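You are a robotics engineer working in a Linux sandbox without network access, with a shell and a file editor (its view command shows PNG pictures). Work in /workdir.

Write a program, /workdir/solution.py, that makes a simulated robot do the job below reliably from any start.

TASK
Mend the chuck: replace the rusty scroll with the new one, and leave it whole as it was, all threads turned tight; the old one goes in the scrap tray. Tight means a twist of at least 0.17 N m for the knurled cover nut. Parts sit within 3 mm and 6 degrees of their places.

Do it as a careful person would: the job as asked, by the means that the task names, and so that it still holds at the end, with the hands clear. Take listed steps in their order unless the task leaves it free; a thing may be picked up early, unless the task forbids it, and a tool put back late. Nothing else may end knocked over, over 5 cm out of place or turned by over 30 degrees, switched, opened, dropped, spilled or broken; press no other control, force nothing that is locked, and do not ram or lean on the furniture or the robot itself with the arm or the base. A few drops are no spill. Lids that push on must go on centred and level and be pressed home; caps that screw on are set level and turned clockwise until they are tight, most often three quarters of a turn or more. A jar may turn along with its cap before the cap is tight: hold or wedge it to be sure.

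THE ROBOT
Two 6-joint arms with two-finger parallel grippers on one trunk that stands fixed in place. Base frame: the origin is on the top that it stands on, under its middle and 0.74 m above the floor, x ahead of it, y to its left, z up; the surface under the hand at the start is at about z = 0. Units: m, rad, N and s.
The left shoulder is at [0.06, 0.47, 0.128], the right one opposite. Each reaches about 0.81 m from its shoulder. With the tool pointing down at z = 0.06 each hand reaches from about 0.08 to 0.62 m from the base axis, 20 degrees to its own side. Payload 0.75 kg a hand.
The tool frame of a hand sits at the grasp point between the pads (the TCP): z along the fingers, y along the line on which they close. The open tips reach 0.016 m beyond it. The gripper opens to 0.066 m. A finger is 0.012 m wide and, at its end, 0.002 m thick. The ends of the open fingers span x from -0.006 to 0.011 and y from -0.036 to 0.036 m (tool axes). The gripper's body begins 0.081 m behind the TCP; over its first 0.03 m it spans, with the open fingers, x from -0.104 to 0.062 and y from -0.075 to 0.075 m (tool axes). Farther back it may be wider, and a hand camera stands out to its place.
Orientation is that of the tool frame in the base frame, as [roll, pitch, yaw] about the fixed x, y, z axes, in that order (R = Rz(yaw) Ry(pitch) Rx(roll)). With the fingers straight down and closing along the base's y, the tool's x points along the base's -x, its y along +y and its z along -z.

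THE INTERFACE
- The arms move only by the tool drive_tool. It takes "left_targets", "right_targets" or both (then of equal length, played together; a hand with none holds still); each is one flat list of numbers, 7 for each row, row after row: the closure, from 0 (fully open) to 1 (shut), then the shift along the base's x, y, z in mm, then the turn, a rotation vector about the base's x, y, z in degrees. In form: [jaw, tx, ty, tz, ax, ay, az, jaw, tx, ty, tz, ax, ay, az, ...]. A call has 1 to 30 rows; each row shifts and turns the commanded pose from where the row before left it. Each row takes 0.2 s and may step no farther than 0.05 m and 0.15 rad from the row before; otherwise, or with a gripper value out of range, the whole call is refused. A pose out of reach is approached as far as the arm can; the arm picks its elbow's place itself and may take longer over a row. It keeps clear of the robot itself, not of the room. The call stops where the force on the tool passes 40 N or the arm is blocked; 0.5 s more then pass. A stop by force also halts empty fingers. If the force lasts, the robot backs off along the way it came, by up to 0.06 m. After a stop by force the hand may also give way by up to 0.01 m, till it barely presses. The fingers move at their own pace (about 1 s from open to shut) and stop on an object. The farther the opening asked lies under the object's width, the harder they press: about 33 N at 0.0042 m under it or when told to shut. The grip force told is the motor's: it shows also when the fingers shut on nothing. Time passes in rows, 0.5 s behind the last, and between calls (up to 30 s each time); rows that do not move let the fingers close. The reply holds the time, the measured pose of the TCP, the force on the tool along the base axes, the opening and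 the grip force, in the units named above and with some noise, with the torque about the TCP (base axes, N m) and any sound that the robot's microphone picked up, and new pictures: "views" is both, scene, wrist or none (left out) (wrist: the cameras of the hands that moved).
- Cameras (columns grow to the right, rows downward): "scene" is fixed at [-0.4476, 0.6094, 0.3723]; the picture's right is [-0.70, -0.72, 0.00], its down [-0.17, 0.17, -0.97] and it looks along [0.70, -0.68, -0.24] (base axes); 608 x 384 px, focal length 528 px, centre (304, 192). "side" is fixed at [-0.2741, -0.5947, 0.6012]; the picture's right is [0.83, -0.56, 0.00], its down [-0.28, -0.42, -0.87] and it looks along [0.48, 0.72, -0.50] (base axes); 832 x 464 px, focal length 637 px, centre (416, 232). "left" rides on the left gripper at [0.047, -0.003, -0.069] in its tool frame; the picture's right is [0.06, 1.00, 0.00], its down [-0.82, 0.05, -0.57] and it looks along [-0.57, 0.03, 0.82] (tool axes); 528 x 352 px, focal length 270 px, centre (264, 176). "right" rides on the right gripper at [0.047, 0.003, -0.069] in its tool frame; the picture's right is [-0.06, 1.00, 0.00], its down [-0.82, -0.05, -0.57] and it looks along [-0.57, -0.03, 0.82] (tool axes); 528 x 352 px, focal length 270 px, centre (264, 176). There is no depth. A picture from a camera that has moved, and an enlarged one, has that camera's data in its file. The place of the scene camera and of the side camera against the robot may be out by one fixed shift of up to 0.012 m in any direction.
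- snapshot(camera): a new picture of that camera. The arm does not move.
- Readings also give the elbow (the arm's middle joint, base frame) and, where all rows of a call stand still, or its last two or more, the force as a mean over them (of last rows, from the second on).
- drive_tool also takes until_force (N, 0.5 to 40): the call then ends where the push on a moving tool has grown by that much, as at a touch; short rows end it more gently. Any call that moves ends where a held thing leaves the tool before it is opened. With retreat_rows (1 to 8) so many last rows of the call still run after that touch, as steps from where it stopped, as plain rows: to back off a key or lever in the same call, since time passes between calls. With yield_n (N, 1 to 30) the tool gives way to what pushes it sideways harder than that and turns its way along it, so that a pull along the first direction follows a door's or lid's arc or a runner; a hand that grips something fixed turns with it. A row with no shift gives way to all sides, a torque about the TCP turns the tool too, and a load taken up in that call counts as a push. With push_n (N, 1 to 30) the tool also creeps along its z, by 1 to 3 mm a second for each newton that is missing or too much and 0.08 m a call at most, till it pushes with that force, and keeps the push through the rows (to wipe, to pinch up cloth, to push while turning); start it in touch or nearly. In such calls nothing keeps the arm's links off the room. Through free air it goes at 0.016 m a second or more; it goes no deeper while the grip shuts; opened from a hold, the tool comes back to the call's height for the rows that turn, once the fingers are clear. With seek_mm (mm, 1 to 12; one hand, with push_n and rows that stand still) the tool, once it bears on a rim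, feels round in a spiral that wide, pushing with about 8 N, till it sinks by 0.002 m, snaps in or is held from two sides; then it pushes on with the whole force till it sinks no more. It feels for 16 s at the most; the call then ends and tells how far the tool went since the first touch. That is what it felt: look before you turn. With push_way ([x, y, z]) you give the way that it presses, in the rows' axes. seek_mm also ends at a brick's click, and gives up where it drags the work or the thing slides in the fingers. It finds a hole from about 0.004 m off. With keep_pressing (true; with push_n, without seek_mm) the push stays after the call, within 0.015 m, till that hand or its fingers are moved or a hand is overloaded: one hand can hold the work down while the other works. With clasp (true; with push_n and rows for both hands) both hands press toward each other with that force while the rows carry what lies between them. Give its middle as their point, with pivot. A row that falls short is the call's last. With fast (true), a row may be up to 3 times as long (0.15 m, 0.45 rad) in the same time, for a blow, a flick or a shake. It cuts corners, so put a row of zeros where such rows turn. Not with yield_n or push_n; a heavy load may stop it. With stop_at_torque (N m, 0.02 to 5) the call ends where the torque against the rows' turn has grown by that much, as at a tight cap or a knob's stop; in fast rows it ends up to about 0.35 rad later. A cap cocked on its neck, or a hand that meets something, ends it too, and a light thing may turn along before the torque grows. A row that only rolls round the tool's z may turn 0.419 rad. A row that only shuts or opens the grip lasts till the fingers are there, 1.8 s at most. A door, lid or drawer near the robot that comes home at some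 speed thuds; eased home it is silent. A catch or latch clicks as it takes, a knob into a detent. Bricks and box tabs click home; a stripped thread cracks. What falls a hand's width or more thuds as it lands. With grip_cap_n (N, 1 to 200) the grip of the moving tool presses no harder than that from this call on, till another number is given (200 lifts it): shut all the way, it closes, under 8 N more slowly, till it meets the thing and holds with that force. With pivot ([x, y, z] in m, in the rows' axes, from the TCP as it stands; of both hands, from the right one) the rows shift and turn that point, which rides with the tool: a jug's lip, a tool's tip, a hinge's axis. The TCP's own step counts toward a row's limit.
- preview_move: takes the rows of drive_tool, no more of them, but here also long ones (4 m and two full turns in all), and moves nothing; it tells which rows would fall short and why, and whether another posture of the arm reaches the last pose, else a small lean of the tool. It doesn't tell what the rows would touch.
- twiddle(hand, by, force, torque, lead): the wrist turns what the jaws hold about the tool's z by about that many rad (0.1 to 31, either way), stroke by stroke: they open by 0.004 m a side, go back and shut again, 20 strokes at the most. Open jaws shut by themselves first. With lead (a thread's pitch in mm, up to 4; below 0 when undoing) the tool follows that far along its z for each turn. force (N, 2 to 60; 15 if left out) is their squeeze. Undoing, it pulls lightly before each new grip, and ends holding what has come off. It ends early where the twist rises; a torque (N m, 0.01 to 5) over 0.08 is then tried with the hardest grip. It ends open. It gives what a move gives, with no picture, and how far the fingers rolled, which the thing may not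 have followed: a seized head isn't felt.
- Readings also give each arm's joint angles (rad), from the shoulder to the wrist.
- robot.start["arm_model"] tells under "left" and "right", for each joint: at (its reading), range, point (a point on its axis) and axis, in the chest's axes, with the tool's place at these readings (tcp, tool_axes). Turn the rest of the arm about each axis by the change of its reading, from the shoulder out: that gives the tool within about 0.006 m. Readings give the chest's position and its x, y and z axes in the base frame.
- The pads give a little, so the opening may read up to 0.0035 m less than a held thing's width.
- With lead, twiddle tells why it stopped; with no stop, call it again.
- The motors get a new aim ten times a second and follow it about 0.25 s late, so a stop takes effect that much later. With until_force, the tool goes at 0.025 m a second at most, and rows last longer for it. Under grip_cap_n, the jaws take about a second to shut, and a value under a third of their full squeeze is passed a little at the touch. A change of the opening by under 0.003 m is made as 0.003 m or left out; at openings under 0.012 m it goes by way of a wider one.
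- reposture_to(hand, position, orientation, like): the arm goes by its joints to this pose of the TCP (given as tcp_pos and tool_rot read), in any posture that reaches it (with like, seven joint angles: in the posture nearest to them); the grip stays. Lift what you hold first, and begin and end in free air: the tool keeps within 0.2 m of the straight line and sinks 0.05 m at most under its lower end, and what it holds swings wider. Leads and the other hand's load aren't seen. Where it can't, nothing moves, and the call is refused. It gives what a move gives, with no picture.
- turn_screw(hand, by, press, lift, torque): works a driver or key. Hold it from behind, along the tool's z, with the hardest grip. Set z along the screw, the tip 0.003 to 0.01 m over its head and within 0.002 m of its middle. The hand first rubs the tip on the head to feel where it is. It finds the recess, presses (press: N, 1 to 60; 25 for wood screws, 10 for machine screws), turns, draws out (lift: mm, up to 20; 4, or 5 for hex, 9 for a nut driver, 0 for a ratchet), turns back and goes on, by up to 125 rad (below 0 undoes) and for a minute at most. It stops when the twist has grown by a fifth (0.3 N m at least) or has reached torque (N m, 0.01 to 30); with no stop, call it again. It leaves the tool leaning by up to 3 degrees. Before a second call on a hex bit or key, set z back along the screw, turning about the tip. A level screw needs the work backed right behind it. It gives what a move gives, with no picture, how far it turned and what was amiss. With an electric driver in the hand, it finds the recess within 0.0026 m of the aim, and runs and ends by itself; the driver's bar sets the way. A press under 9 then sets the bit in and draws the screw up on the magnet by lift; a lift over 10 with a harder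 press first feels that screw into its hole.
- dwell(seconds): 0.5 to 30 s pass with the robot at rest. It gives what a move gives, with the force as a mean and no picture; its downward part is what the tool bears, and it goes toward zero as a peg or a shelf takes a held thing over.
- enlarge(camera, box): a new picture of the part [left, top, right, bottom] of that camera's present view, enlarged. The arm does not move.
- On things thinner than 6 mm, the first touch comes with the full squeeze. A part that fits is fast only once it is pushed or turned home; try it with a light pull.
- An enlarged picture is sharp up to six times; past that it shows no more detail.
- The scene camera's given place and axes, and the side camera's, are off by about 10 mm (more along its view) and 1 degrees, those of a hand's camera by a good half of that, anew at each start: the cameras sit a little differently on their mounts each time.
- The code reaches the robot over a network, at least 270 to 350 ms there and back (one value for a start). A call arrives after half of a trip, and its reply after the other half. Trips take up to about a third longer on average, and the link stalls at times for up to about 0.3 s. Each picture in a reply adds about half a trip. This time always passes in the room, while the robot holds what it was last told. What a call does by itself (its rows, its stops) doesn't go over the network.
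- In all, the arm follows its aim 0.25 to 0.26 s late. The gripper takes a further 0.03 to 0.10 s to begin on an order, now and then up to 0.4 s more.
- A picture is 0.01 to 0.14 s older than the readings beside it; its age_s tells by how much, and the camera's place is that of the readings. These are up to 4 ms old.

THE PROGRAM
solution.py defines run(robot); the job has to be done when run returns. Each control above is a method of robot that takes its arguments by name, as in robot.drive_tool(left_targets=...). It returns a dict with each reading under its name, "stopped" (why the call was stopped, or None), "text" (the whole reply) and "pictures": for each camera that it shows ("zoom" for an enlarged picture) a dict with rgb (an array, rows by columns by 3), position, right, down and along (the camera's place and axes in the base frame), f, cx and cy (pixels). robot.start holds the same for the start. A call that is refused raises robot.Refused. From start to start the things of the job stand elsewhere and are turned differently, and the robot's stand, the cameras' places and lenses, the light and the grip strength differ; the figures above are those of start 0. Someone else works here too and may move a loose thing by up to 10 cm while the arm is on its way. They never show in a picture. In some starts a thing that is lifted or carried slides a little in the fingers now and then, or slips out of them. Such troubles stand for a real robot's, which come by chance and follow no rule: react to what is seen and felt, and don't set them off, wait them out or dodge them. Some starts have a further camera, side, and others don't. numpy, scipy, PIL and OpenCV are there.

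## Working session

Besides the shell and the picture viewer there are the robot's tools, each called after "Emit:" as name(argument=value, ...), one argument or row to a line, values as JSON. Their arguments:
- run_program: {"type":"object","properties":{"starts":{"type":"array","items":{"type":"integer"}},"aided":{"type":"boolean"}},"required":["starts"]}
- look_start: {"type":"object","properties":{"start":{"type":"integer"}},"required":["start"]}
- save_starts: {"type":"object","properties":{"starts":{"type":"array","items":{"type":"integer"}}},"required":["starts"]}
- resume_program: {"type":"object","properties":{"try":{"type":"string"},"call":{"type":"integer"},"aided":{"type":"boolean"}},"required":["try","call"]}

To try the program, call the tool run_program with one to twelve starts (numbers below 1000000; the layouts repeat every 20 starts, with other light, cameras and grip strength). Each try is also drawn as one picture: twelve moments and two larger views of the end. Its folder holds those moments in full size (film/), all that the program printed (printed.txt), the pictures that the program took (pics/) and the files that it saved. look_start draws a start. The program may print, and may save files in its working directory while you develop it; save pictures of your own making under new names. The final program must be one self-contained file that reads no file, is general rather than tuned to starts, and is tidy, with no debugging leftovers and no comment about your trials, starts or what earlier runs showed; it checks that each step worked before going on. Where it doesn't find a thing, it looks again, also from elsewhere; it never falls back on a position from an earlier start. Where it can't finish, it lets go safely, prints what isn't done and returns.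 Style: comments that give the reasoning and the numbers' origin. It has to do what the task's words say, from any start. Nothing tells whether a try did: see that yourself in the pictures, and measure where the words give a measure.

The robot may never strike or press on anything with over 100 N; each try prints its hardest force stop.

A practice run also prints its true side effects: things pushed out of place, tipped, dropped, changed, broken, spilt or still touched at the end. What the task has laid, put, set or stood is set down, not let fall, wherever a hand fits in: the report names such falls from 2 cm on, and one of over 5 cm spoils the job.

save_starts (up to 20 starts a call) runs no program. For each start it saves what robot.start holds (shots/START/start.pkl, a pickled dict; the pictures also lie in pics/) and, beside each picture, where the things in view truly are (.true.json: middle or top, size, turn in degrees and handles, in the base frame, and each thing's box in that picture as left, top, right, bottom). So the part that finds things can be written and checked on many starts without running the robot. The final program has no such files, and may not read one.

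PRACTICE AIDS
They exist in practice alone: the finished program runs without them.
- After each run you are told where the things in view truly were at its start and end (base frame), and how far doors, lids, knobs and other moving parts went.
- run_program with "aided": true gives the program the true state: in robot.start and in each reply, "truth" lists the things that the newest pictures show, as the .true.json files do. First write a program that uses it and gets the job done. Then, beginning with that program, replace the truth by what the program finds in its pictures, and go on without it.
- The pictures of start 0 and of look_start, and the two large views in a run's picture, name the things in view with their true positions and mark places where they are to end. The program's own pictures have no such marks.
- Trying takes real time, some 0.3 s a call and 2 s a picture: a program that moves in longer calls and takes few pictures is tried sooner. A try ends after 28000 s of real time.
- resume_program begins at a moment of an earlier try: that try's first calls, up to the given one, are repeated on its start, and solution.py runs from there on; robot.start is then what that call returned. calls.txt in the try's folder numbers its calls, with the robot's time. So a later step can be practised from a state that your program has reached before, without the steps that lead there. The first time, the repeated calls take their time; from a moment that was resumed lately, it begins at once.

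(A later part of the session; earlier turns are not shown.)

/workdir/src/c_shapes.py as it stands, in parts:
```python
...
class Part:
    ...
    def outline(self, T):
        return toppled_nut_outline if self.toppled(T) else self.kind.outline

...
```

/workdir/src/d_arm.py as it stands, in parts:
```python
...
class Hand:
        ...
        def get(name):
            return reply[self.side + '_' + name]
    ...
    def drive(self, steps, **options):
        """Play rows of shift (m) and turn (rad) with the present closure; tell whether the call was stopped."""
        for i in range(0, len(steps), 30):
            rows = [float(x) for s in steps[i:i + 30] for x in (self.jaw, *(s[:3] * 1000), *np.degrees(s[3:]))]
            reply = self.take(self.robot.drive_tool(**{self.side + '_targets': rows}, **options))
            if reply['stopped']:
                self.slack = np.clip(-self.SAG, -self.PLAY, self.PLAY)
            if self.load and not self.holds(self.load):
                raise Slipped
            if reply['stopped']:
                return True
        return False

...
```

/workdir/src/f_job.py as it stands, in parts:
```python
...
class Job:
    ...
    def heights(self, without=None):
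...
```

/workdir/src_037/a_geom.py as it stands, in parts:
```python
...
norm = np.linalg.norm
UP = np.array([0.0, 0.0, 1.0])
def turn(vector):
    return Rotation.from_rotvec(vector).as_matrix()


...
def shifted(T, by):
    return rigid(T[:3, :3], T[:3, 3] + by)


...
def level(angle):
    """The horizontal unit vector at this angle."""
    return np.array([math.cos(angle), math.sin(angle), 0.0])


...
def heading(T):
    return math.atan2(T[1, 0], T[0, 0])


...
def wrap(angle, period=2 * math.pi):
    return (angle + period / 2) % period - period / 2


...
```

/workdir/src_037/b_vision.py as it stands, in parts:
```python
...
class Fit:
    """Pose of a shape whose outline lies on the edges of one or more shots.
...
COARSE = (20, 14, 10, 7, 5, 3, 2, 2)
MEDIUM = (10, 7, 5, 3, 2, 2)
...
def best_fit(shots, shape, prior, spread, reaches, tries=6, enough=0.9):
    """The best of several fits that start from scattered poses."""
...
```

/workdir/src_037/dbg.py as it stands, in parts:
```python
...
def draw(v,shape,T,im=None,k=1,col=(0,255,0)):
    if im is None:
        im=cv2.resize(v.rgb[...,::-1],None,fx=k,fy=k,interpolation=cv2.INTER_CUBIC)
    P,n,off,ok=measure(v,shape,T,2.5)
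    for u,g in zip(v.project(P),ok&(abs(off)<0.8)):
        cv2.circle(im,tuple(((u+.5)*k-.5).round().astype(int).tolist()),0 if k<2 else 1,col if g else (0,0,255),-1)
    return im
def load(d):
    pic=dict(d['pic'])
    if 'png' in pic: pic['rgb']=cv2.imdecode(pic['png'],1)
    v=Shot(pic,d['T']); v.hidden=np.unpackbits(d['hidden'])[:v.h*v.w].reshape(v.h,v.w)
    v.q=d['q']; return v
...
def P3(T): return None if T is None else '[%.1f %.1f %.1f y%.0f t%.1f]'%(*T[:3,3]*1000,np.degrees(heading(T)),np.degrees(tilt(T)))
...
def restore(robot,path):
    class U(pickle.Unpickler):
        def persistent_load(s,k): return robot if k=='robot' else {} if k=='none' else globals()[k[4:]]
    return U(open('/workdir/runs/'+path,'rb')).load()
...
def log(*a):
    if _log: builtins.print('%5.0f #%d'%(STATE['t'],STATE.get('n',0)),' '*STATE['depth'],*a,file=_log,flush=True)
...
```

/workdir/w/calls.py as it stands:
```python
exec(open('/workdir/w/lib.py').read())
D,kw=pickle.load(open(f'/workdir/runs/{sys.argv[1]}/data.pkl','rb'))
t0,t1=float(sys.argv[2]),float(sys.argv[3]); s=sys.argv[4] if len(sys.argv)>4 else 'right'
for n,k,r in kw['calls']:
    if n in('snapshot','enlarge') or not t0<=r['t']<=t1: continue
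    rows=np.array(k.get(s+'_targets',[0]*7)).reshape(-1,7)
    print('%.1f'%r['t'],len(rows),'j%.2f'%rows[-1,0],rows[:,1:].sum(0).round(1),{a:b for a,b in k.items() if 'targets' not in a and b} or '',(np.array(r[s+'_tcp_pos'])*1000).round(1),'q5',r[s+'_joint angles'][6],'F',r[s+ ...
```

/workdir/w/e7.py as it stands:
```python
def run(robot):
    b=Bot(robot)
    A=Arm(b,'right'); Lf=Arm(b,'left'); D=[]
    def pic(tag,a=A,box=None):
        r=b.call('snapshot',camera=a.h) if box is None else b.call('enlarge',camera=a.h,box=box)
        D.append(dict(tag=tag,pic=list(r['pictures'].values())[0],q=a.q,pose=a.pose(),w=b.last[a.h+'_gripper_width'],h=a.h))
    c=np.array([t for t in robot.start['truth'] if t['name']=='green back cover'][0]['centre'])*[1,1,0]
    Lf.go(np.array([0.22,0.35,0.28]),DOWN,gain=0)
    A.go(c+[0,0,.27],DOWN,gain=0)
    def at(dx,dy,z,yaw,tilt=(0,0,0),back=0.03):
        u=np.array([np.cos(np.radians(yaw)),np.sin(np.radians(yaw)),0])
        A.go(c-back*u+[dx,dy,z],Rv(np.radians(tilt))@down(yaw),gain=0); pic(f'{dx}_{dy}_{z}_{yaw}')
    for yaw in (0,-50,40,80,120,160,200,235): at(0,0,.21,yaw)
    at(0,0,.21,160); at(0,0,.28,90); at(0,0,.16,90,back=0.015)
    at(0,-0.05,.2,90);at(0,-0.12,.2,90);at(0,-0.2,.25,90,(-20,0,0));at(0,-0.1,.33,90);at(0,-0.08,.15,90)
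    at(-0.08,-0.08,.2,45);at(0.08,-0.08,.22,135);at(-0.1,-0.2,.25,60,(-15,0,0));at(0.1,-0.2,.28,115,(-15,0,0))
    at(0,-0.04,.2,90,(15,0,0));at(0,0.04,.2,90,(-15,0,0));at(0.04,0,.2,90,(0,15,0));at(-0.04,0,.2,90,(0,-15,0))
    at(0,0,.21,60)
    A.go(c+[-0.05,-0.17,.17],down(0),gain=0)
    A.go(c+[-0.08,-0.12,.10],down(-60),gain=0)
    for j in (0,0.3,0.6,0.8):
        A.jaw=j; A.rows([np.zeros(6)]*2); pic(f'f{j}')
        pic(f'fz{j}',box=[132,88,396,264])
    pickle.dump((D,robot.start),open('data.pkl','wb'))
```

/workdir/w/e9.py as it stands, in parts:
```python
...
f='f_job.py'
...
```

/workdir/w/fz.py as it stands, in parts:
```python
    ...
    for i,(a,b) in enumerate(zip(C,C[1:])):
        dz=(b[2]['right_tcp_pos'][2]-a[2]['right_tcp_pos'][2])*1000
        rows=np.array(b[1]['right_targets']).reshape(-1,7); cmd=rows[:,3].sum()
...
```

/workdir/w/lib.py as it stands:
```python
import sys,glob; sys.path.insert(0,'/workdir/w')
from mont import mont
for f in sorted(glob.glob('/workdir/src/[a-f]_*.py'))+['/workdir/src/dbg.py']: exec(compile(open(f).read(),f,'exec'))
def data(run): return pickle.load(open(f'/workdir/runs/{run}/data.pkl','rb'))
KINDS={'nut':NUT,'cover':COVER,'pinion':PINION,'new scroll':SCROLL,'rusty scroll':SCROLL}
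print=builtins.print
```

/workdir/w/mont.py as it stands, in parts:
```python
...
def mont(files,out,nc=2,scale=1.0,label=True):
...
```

```bash
cd /workdir && cat w/mont.py; cat > w/t_map.py <<'EOF'
from lib import *
import re
ims=[]
for run in sys.argv[1:]:
    D,X=data(run)
    H=X['heights']; B=X['bare']
    im=np.zeros(H.shape+(3,),np.uint8); im[...,0]=np.clip(H/0.27*255,0,255); im[...,1]=B*110; im[...,2]=(H>0.001)*60
    im=cv2.resize(im,None,fx=2,fy=2,interpolation=cv2.INTER_NEAREST)
    for l in open(f'/workdir/runs/{run}/log.txt'):
        m=re.search(r'free_spot \[(\S+) (\S+)',l)
        if m:
            x,y=float(m[1])/1000,float(m[2])/1000
            cv2.circle(im,(int((y+0.88)/0.004*2),int((x+0.16)/0.004*2)),4,(255,255,0),-1)
    cv2.circle(im,(int((-0.47+0.88)/0.002),int((0.06+0.16)/0.002)),5,(0,255,255),-1)
    im=np.ascontiguousarray(im[::-1,::-1][:, 100:])
    cv2.putText(im,run,(5,15),0,0.5,(255,255,255))
    ims.append(im)
rows=[np.hstack(ims[i:i+2]) for i in range(0,len(ims),2)]
cv2.imwrite('/workdir/w/o.png',np.vstack(rows)[...,::-1])
EOF
cd w && python3 t_map.py 038_start72 038_start66 038_start77 038_start65
```

```text
import sys,cv2,numpy as np
def mont(files,out,nc=2,scale=1.0,label=True):
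    ims=[cv2.imread(f) if isinstance(f,str) else f for f in files]
    if scale!=1: ims=[cv2.resize(i,None,fx=scale,fy=scale,interpolation=cv2.INTER_AREA if scale<1 else cv2.INTER_CUBIC) for i in ims]
    h=max(i.shape[0] for i in ims); w=max(i.shape[1] for i in ims)
    nr=(len(ims)+nc-1)//nc
    M=np.zeros((nr*h,nc*w,3),np.uint8)
    for k,i in enumerate(ims):
        i=i.copy()
        if label and isinstance(files[k],str): cv2.putText(i,files[k].split('/')[-1][:-4],(3,12),0,0.45,(0,255,255),1)
        M[k//nc*h:k//nc*h+i.shape[0],k%nc*w:k%nc*w+i.shape[1]]=i
    cv2.imwrite(out,M)
if __name__=='__main__':
    mont(sys.argv[4:],sys.argv[1],int(sys.argv[2]),float(sys.argv[3]))
```

View /workdir/w/o.png

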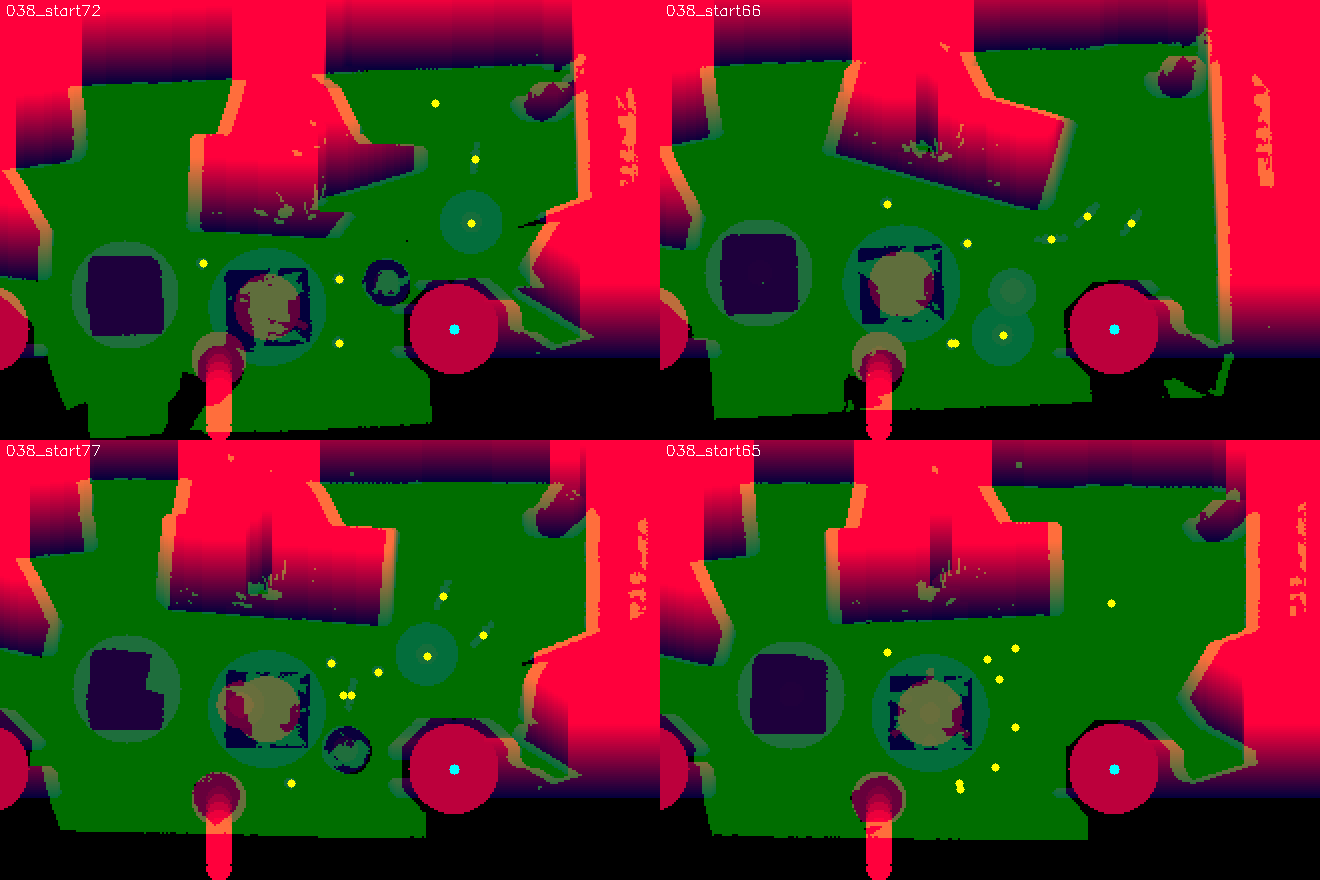

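```bash
cd /workdir/w && python3 calls.py 038_start72 850 898 | cut -c1-190; python3 - <<'EOF'
from lib import *
D,X=data('038_start72')
last=None
for i,d in enumerate(D):
    for t in d['truth']:
        if t['name']=='leaflet':
            s=(np.round(t['centre'],3).tolist(),round(t['yaw']))
            if s!=last: print(i,d['t'],s,t.get('size'))
            last=s
EOF
```

```text
850.7 1 j1.00 [ 0.9 -1.5  5.8 -0.2 -0.1 -0.4]  [ 77.6 -34.  122. ] q5 2.536 F [0.1, 0.3, -4.7] Tz 0.07 w 0.0145 33.0  
851.7 1 j1.00 [ 1.   0.8  4.7  0.1 -0.1 -0.1]  [ 78.  -32.  127.9] q5 2.536 F [-0.4, 1.6, -4.1] Tz 0.03 w 0.0145 33.2  
859.1 26 j1.00 [ 182.4 -214.6   40.     0.7   -5.3   66.6]  [ 260.9 -243.1  179.4] q5 0.67 F [3.8, 5.4, 0.1] Tz -0.03 w 0.0145 33.6  
865.1 26 j1.00 [ 228.9 -207.7  -61.8   -2.7   -4.1   49.5]  [ 492.9 -448.8  131.9] q5 -1.014 F [-6.0, -0.6, 12.8] Tz 0.5 w 0.0145 33.2  
866.7 11 j0.66 [  13.4  -11.1 -142.4   -0.2   -0.2    3. ]  [ 502.9 -449.6  125.9] q5 -1.086 F [-3.1, 0.0, 0.3] Tz 0.18 w 0.0145 33.3 row 4 (right hand): the force on the tool passed its lim
868.2 2 j0.66 [0. 0. 0. 0. 0. 0.]  [ 503.4 -450.1  126.4] q5 -1.079 F [1.6, -0.8, 1.5] Tz 0.16 w 0.0225 0.0  
869.8 2 j1.00 [0. 0. 0. 0. 0. 0.]  [ 502.8 -449.9  126.4] q5 -1.079 F [-2.6, -0.1, -0.5] Tz 0.05 w 0.0 25.8  
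871.5 2 j0.45 [0. 0. 0. 0. 0. 0.]  [ 503.  -450.5  126.7] q5 -1.079 F [-4.4, -2.0, 1.1] Tz 0.13 w 0.0361 0.1  
872.7 2 j0.45 [-1.3  0.1 35.8  0.   0.1  0.1]  [ 501.6 -450.8  153.7] q5 -1.07 F [-0.2, -1.2, -3.3] Tz 0.09 w 0.0361 0.1  
874.0 2 j0.45 [0. 0. 0. 0. 0. 0.]  [ 501.4 -450.9  154.4] q5 -1.07 F [-0.9, -0.8, -4.4] Tz 0.09 w 0.0361 0.0  
877.2 11 j0.45 [ 2.5  5.7 40.4 -0.8  4.3  0.6]  [ 504.4 -445.9  202.6] q5 -1.045 F [-7.8, -1.2, -3.1] Tz 0.05 w 0.0361 0.1  
881.4 2 j0.00 [0. 0. 0. 0. 0. 0.]  [ 505.2 -445.2  203. ] q5 -1.045 F [-2.6, -0.9, -0.5] Tz 0.05 w 0.066 0.0  
884.0 8 j0.00 [-36.5 -56.6  94.6  -3.    1.6  -0. ]  [ 476.3 -497.7  294.3] q5 -1.143 F [10.0, -1.0, 3.5] Tz -0.07 w 0.066 0.1  
887.9 2 j0.45 [0. 0. 0. 0. 0. 0.]  [ 475.5 -498.1  294.4] q5 -1.143 F [4.4, -1.0, 1.3] Tz -0.05 w 0.0361 0.0  
891.5 30 j0.45 [  83.3  142.1  -82.4   16.    12.6 -102.4]  [ 487.4 -457.4  218.6] q5 -0.546 F [-2.3, -1.5, 2.5] Tz -0.02 w 0.0361 0.0 row 12 (right hand): the force on the tool passed its l
892.7 2 j0.45 [ 1.6  0.  34.1 -0.  -0.6 -0. ]  [ 489.1 -457.8  251.8] q5 -0.55 F [-7.8, -0.8, -3.8] Tz 0.04 w 0.0361 0.1  
894.2 30 j0.45 [  84.2  135.7   -7.    15.1   17.7 -101. ]  [ 488.6 -456.8  252.5] q5 -0.536 F [1.0, -1.6, 3.5] Tz -0.03 w 0.0361 0.0 row 3 (right hand): the force on the tool passed its lim
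895.5 2 j0.45 [ 1.1  0.2 34.1  0.1 -0.6  0. ]  [ 489.7 -456.2  286.6] q5 -0.534 F [-9.2, 0.6, -4.2] Tz 0.05 w 0.0361 0.1  
0 10.6 ([0.351, -0.187, 0.133], -95) [0.42, 0.193, 0.265]
31 877.2 ([0.433, -0.211, 0.133], -76) [0.42, 0.193, 0.265]
```

```bash
cd /workdir/w && cat > t_m2.py <<'EOF'
from lib import *
import re
class R: pass
ims=[]
for cp in sys.argv[1:]:
    n,i,job=restore(R(),cp)
    run=cp.split('/')[0]
    D,X=data(run)
    H=job.heights(); B=job.table.bare
    im=np.zeros(H.shape+(3,),np.uint8); im[...,0]=np.clip(H/0.27*255,0,255); im[...,1]=B*110; im[...,2]=(H>0.001)*60
    im=cv2.resize(im,None,fx=2,fy=2,interpolation=cv2.INTER_NEAREST)
    px=lambda x,y:(int((y+0.88)/0.002),int((x+0.16)/0.002))
    # truth frame -> program frame via chuck
    tr={t['name']:t for d in D[::-1] for t in d['truth'] if 'centre' in t}
    c=np.array(tr['green back cover']['centre']); 
    for name in ('leaflet',):
        t=tr[name]; a=np.radians(t['yaw']); s=np.array(t['size'])/2
        P=[np.array(t['centre'])+u*s[0]*level(a)+v*s[1]*level(a+np.pi/2) for u,v in((1,1),(1,-1),(-1,-1),(-1,1))]
        dy=heading(job.chuck); dy=wrap(dy,2*np.pi/3)
        P=[job.chuck[:3,3]+turn(UP*dy)@(p-c) for p in P]
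        cv2.polylines(im,[np.array([px(*p[:2]) for p in P])],True,(255,255,255))
    for c in X['calls']:
        if c[0]=='drive_tool' and c[2]['t']>300:
            p=c[2]['right_tcp_pos']; cv2.circle(im,px(*p[:2]),1,(0,255,255),-1)
    for l in open(f'/workdir/runs/{run}/log.txt'):
        m=re.search(r'free_spot \[(\S+) (\S+)',l)
        if m: cv2.circle(im,px(float(m[1])/1000,float(m[2])/1000),4,(255,255,0),-1)
    im=np.ascontiguousarray(im[::-1,::-1][:, 100:])
    cv2.putText(im,run,(5,15),0,0.5,(255,255,255))
    ims.append(im)
rows=[np.hstack(ims[i:i+2]) for i in range(0,len(ims),2)]
cv2.imwrite('/workdir/w/o.png',np.vstack(rows)[...,::-1])
EOF
ls ../runs | grep -E 'start(12|32|52|72)$'; python3 t_m2.py 038_start72/cp_7.pkl 038_start66/cp_7.pkl 037_start52/cp_7.pkl 038_start62/cp_7.pkl
```

```text
028_start12
029_start12
031_start12
031_start32
037_start52
038_start72
```

View /workdir/w/o.png

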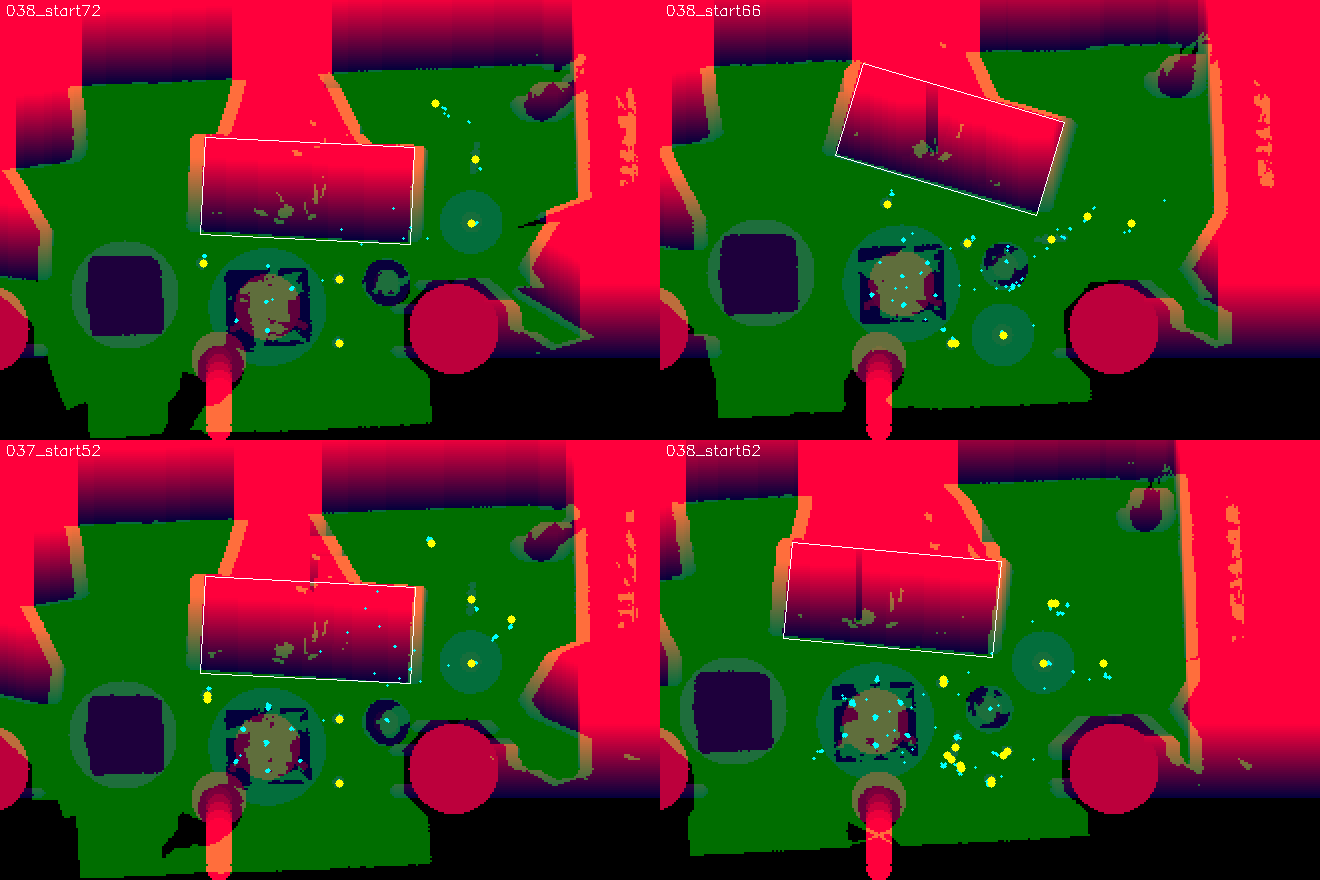

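```bash
cd /workdir && awk '$1>=840 && $1<=1600' runs/038_start64/log.txt | cut -c1-170 | grep -v -E 'touch|sight|errors'
```

```text
  858 #486    INJECT pinion at r56 seat1 fall16
  863 #489  The pinion slipped out of the fingers.
  885 #508    measure_held pic33 s0.75/51 rel [-20.1   0.1   9.9] -0.2 [227.8 -48.5 119.2 y179 t0.1] true [222 -50 120] y89 t90
  885 #508  free_spot [328.0 -248.0 9.2 y97 t3.0]
  885 #508   INJECT pinion at r57 seat14 fall26
  890 #511  The pinion slipped out of the fingers.
  897 #516   inspect pinion FAIL pic34 s0.57/92 [232.5 -59.5 110.7 y175 t3.0] true [223 -50  77] y-91 t90 d
  949 #533   inspect pinion FAIL pic39 s0.45/92 [16.1 56.8 9.2 y101 t2.9] true [142  -1  77] y-150 t90 d
  995 #546   inspect pinion FAIL pic43 s0.17/89 [183.4 57.7 9.2 y-119 t3.4] true [142  -1  77] y-150 t90 d
 1051 #572    measure_held pic46 s0.60/48 rel [-19.4   0.    7.1] 0.2 [229.8 -50.4 123.2 y179 t0.5] true [222 -51 121] y-92 t90
 1051 #572  free_spot [328.0 -248.0 9.2 y97 t3.0]
 1058 #574   measure_held pic47 s0.78/54 rel [-21.4  -0.5  11.1] 0.0 [329.0 -243.8 34.5 y97 t2.4] true [ 326 -244   36] y174 t93
 1074 #586  == 7 pinion cp call 586
 1102 #604    INJECT pinion at r55 seat1 fall30
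 1107 #607  The pinion slipped out of the fingers.
 1130 #626    measure_held pic48 s0.80/49 rel [-16.2   0.1   8.6] -0.5 [149.2 -1.0 120.8 y-60 t0.4] true [143  -3 121] y30 t90
 1130 #626  free_spot [168.0 -264.0 9.2 y-81 t3.0]
 1141 #629   measure_held pic49 s0.90/49 rel [-16.2   0.1   8.7] -0.6 [168.2 -260.6 42.1 y-81 t2.3] true [ 165 -262   42] y2 t92
 1158 #642  == 8 pinion cp call 642
 1181 #659    measure_held pic50 s0.75/55 rel [-18.1   0.4  10.7] -0.1 [147.7 -95.0 120.8 y60 t0.0] true [142 -98 121] y151 t90
 1181 #659  free_spot [256.0 -288.0 9.2 y14 t3.0]
 1187 #661   measure_held pic51 s0.87/55 rel [-18.2   0.2  10.8] -0.3 [256.7 -287.7 37.1 y15 t3.1] true [ 254 -289   38] y66 t93
 1202 #672  == 9 put the rusty scroll in the tray cp call 672
 1220 #681  find_tray [0.216 0.232 0.   ] true [200 230  16] y-90 t0
 1246 #698    INJECT rusty scroll at r2 seat2 fall41
 1252 #701  The rusty scroll slipped out of the fingers.
 1259 #706   inspect rusty scroll ok pic57 s0.81/166 [175.4 -48.4 55.7 y-1 t0.5] true [170 -50  71] y-96 t0 d[-0.6 -0.   0.2]
 1276 #722    measure_held pic58 s0.69/127 rel [ 2.8 -0.  30.2] -0.1 [175.9 -49.7 113.7 y-1 t0.1] true [170 -51 129] y-96 t1
 1283 #724    measure_held pic59 s0.67/127 rel [ 2.9 -0.  30.2] -0.1 [217.0 228.8 67.9 y20 t2.1] true [206 230  83] y-75 t3
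 1308 #741  == 10 new scroll cp call 741
 1318 #745   inspect new scroll ok pic61 s0.84/172 [236.9 -187.3 -0.7 y-0 t0.4] true [ 233 -188   16] y141 t0 d[-0.4  0.1  0.1]
 1330 #756    measure_held pic62 s0.73/133 rel [ 3.1 -0.  29.2] 0.1 [237.6 -188.9 21.5 y0 t0.2] true [ 234 -190   38] y141 t0
 1334 #757   STOP stopped in row 7 (right hand): the held thing left the tool; the commanded pose is now the measured one
 1334 #757  The new scroll slipped out of the fingers.
 1342 #762   inspect new scroll ok pic63 s0.83/163 [233.8 -183.7 -0.7 y3 t0.4] true [ 230 -185   16] y143 t0 d[-2.9 -4.6 -0.7]
 1356 #774    measure_held pic64 s0.73/136 rel [ 3.3  0.1 30.5] 0.2 [233.6 -183.7 20.6 y3 t0.4] true [ 230 -186   37] y143 t0
 1362 #776   measure_held pic65 s0.79/136 rel [ 3.2  0.1 30.6] 0.2 [176.2 -47.8 116.6 y19 t0.1] true [170 -50 132] y159 t0
 1383 #795  enter ok
 1389 #800  seated new scroll ok pic66 s0.66/167 d[-0.3  0.7 -1.4] true [170 -50  71] y159 t0
 1389 #800  == 11 pinion cp call 800
 1397 #803   inspect pinion ok pic67 s0.96/90 [329.2 -246.4 6.4 y96 t2.8] true [ 327 -247    9] y176 t93 d[ 0.2 -0.1 -2.8]
 1411 #816    measure_held pic68 s0.76/49 rel [-17.1   0.3   8.5] 0.2 [328.9 -246.8 30.4 y96 t2.8] true [ 326 -247   31] y176 t93
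 1419 #818   measure_held pic69 s0.69/55 rel [-17.9   0.2  10. ] 0.1 [231.9 -49.7 126.1 y179 t0.1] true [227 -51 128] y-88 t89
 1439 #836  enter ok
 1446 #841  seated pinion ok pic70 s0.70/90 d[ 0.1  0.6 -0.8] true [227 -51  77] y-90 t90
 1446 #841  == 12 pinion cp call 841
 1458 #845   inspect pinion ok pic71 s0.94/90 [167.4 -263.2 8.5 y-81 t2.9] true [ 165 -265    9] y-1 t93 d[-0.1 -0.4 -0.7]
 1471 #857    measure_held pic72 s0.73/51 rel [-16.6   0.4  10.1] 0.1 [166.6 -263.0 31.4 y-81 t3.0] true [ 164 -265   31] y-1 t93
 1483 #860   measure_held pic73 s0.71/51 rel [-16.6   0.3  10. ] 0.0 [147.4 -1.1 118.1 y-60 t1.3] true [141  -3 118] y26 t91
 1501 #876  enter ok
 1507 #881  seated pinion ok pic74 s0.74/90 d[-1.   0.2 -0.8] true [142   0  77] y29 t90
 1507 #881  == 13 pinion cp call 881
 1516 #884   inspect pinion ok pic75 s0.98/90 [258.0 -289.6 6.5 y13 t3.0] true [ 254 -290    9] y93 t93 d[ 1.3 -2.2 -2.7]
 1529 #896    measure_held pic76 s0.79/52 rel [-17.3  -0.4   9.7] -0.1 [257.1 -291.5 30.5 y13 t2.8] true [ 254 -293   31] y93 t93
 1536 #898   measure_held pic77 s0.61/56 rel [-17.4  -0.4   9.9] -0.1 [146.7 -98.0 128.4 y59 t0.4] true [ 141 -101  128] y152 t89
 1563 #923  enter ok
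 1570 #928  seated pinion ok pic78 s0.70/90 d[ 0.4  0.4 -0.4] true [142 -99  77] y149 t90
 1570 #928  == 14 cover cp call 928
 1576 #931   inspect cover ok pic79 s0.92/177 [48.0 -247.5 2.5 y5 t0.2] true [  45 -251   12] y-85 t0 d[0.6 0.2 2.5]
 1590 #943    measure_held pic80 s0.91/152 rel [ 2.9  0.1 22.3] -0.0 [48.6 -247.0 24.7 y5 t0.3] true [  46 -251   35] y-85 t0
 1590 #943   INJECT cover at r44 seat44 fall31
 1600 #946  The cover slipped out of the fingers.
```

```bash
cd /workdir/w && cat > t_f.py <<'EOF'
from lib import *
import collections
for run in sorted(glob.glob('/workdir/runs/%s_*'%sys.argv[1])):
    run=run.split('/')[-1]
    D,X=data(run); out=[]; prev=None
    for c in X['calls']:
        if c[0]!='drive_tool': continue
        side='right' if 'right_targets' in c[1] else 'left'
        r=c[2]; F=np.array(r[side+'_ft_force'])
        if norm(F)>float(sys.argv[2]): out.append('%d:%.0f(j%.1f z%.0f)'%(r['t'],F[2],c[1][side+'_targets'][0],r[side+'_tcp_pos'][2]*1000))
    print(run,' '.join(out)[:400])
EOF
python3 t_f.py 036 25
```

```text
036_start20 1395:-10(j1.0 z131)
036_start21 
036_start22 952:26(j0.5 z17)
036_start24 923:24(j1.0 z17)
036_start25 844:21(j0.5 z18)
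036_start26 
036_start27 1227:6(j1.0 z80)
036_start29 
036_start30 
036_start31 
036_start33 1399:-7(j1.0 z124) 1404:-20(j1.0 z126) 1407:-9(j1.0 z126) 1557:-23(j1.0 z114)
036_start39 
```

```bash
cd /workdir/w && cat v.py | head -30; python3 - <<'EOF'
from lib import *
ims=[]
for run,idx in (('038_start63',(43,44,45)),('038_start77',(45,46,47,48,49,50))):
    D,X=data(run); print(run,len(D))
    for i in idx:
        if i<len(D):
            v=load(D[i]); im=v.rgb[...,::-1].copy(); cv2.putText(im,'%s %d'%(run,i),(3,12),0,0.45,(0,255,255)); ims.append(im)
mont(ims,'o.png',3,0.85)
EOF
```

```text
exec(open('/workdir/w/lib.py').read())
import re
D,kw=data(sys.argv[1]); ims=[]
for i,d in enumerate(D):
    if re.fullmatch(sys.argv[2],d['tag']) or str(i) in sys.argv[2].split(','):
        v=load(d); im=draw(v,KINDS[d['part']].outline,d['fit']) if 'fit' in d and 'part' in d else np.ascontiguousarray(v.rgb[...,::-1])
        im=cv2.resize(im,(528,352),interpolation=cv2.INTER_AREA); cv2.putText(im,'%d %s %.0f'%(i,d['tag'],d.get('t',0)),(3,16),0,0.6,(0,255,255),2); ims.append(im)
mont(ims,'/workdir/w/a.png',int(sys.argv[3]),float(sys.argv[4]))
038_start63 47
038_start77 49
```

View /workdir/w/o.png

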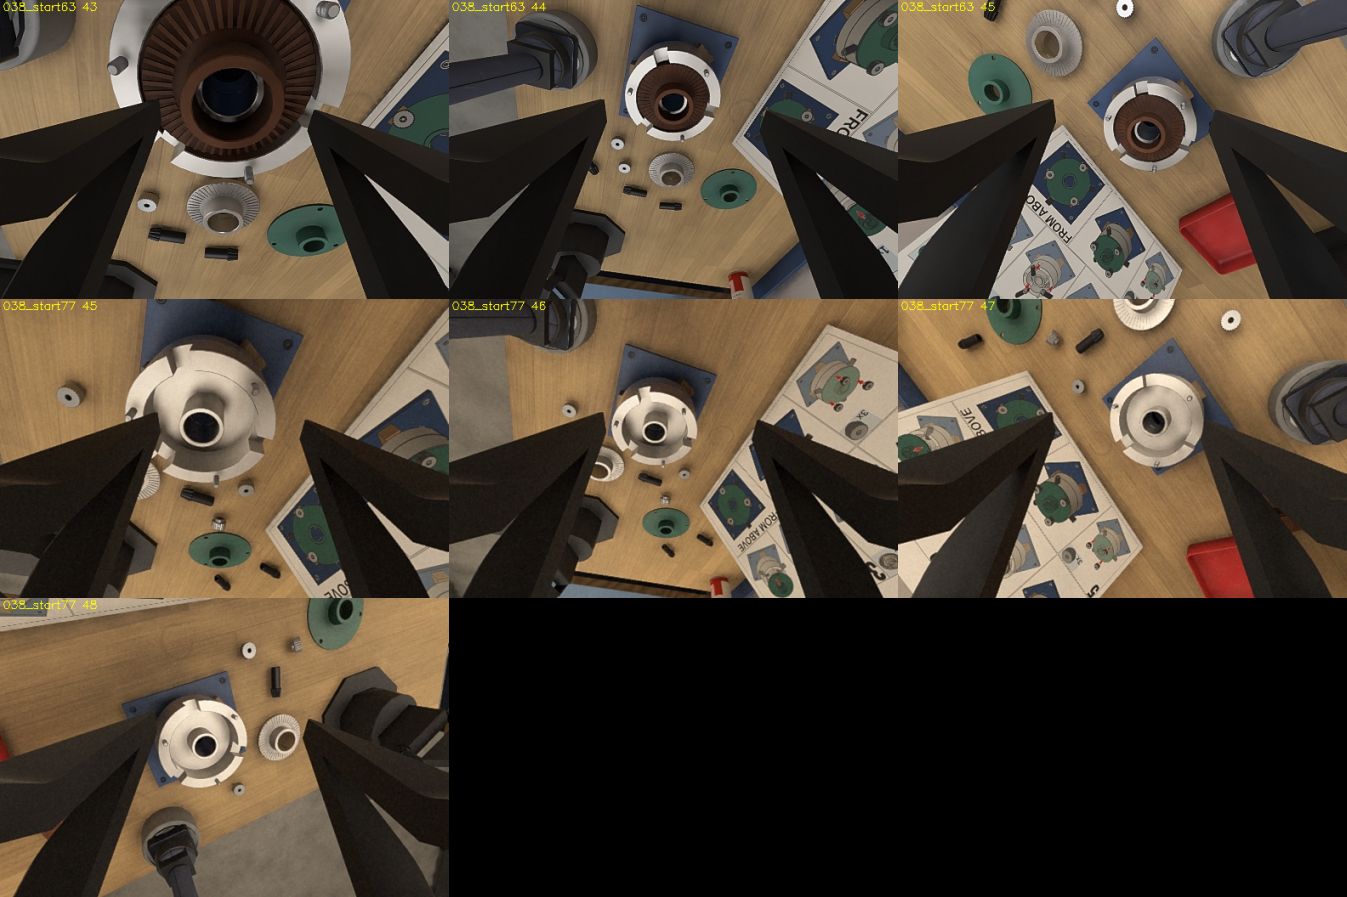

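```bash
cd /workdir/w && python3 - <<'EOF'
from lib import *
class R: pass
n,i,job=restore(R(),'038_start63/cp_9.pkl')
D,X=data('038_start63'); ims=[]
part=job.old; guess=part.seat
for i in (43,44,45):
    shot=load(D[i])
    for spread,reaches in (([0.008, 0.008, 0.005, 0.12, 0.12, 0.15],COARSE),([0.008, 0.008, 0.005, 0.06, 0.06, 0.15],COARSE),([0.008, 0.008, 0.005, 0.12, 0.12, 0.15],MEDIUM),([0.004, 0.004, 0.004, 0.12, 0.12, 0.15],(28,)+COARSE)):
        fits = [Fit([shot], part.outline(guess), shifted(guess, UP * z), np.array(spread), reaches) for z in np.arange(-0.042, 0.05, 0.007)]
        fit = max(fits, key=lambda f: f.score * (f.points > 50))
        f2=best_fit([shot],part.outline(guess),fit.T,np.array(spread)/2,MEDIUM,tries=8)
        print(i,'%.2f'%fit.score,P3(fit.T),'%.2f'%f2.score,P3(f2.T))
    ims.append(draw(shot,scroll_outline,f2.T))
print(P3(guess))
mont(ims,'o.png',3,0.85)
EOF
```

```text
43 0.60 [167.7 6.5 76.6 y1 t6.6] 0.61 [167.7 6.5 76.6 y1 t6.6]
43 0.59 [167.8 6.5 76.7 y1 t6.3] 0.61 [167.8 6.6 76.7 y1 t6.5]
43 0.60 [167.8 6.5 76.7 y1 t6.4] 0.61 [167.8 6.5 76.7 y1 t6.5]
43 0.48 [169.2 5.9 82.9 y1 t3.1] 0.49 [169.2 5.9 83.0 y1 t3.2]
44 0.89 [168.3 6.8 76.9 y1 t5.2] 0.90 [168.1 7.2 77.6 y1 t5.5]
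44 0.64 [172.3 -0.4 67.8 y1 t3.5] 0.56 [171.7 1.1 70.3 y1 t3.9]
44 0.89 [168.3 6.9 76.9 y1 t5.2] 0.90 [168.1 7.1 77.6 y1 t5.4]
44 0.89 [168.5 6.6 76.4 y1 t5.1] 0.89 [168.3 6.9 77.1 y1 t5.3]
45 0.81 [168.0 5.7 75.9 y1 t6.5] 0.81 [167.8 5.6 76.5 y1 t6.6]
45 0.77 [169.0 4.8 74.3 y1 t4.0] 0.78 [168.8 4.8 74.7 y1 t4.2]
45 0.81 [168.0 5.7 75.9 y1 t6.4] 0.81 [167.8 5.6 76.5 y1 t6.6]
45 0.82 [168.3 5.6 75.1 y1 t5.9] 0.82 [167.9 5.7 76.2 y1 t6.6]
[169.2 5.2 55.5 y1 t0.0]
```

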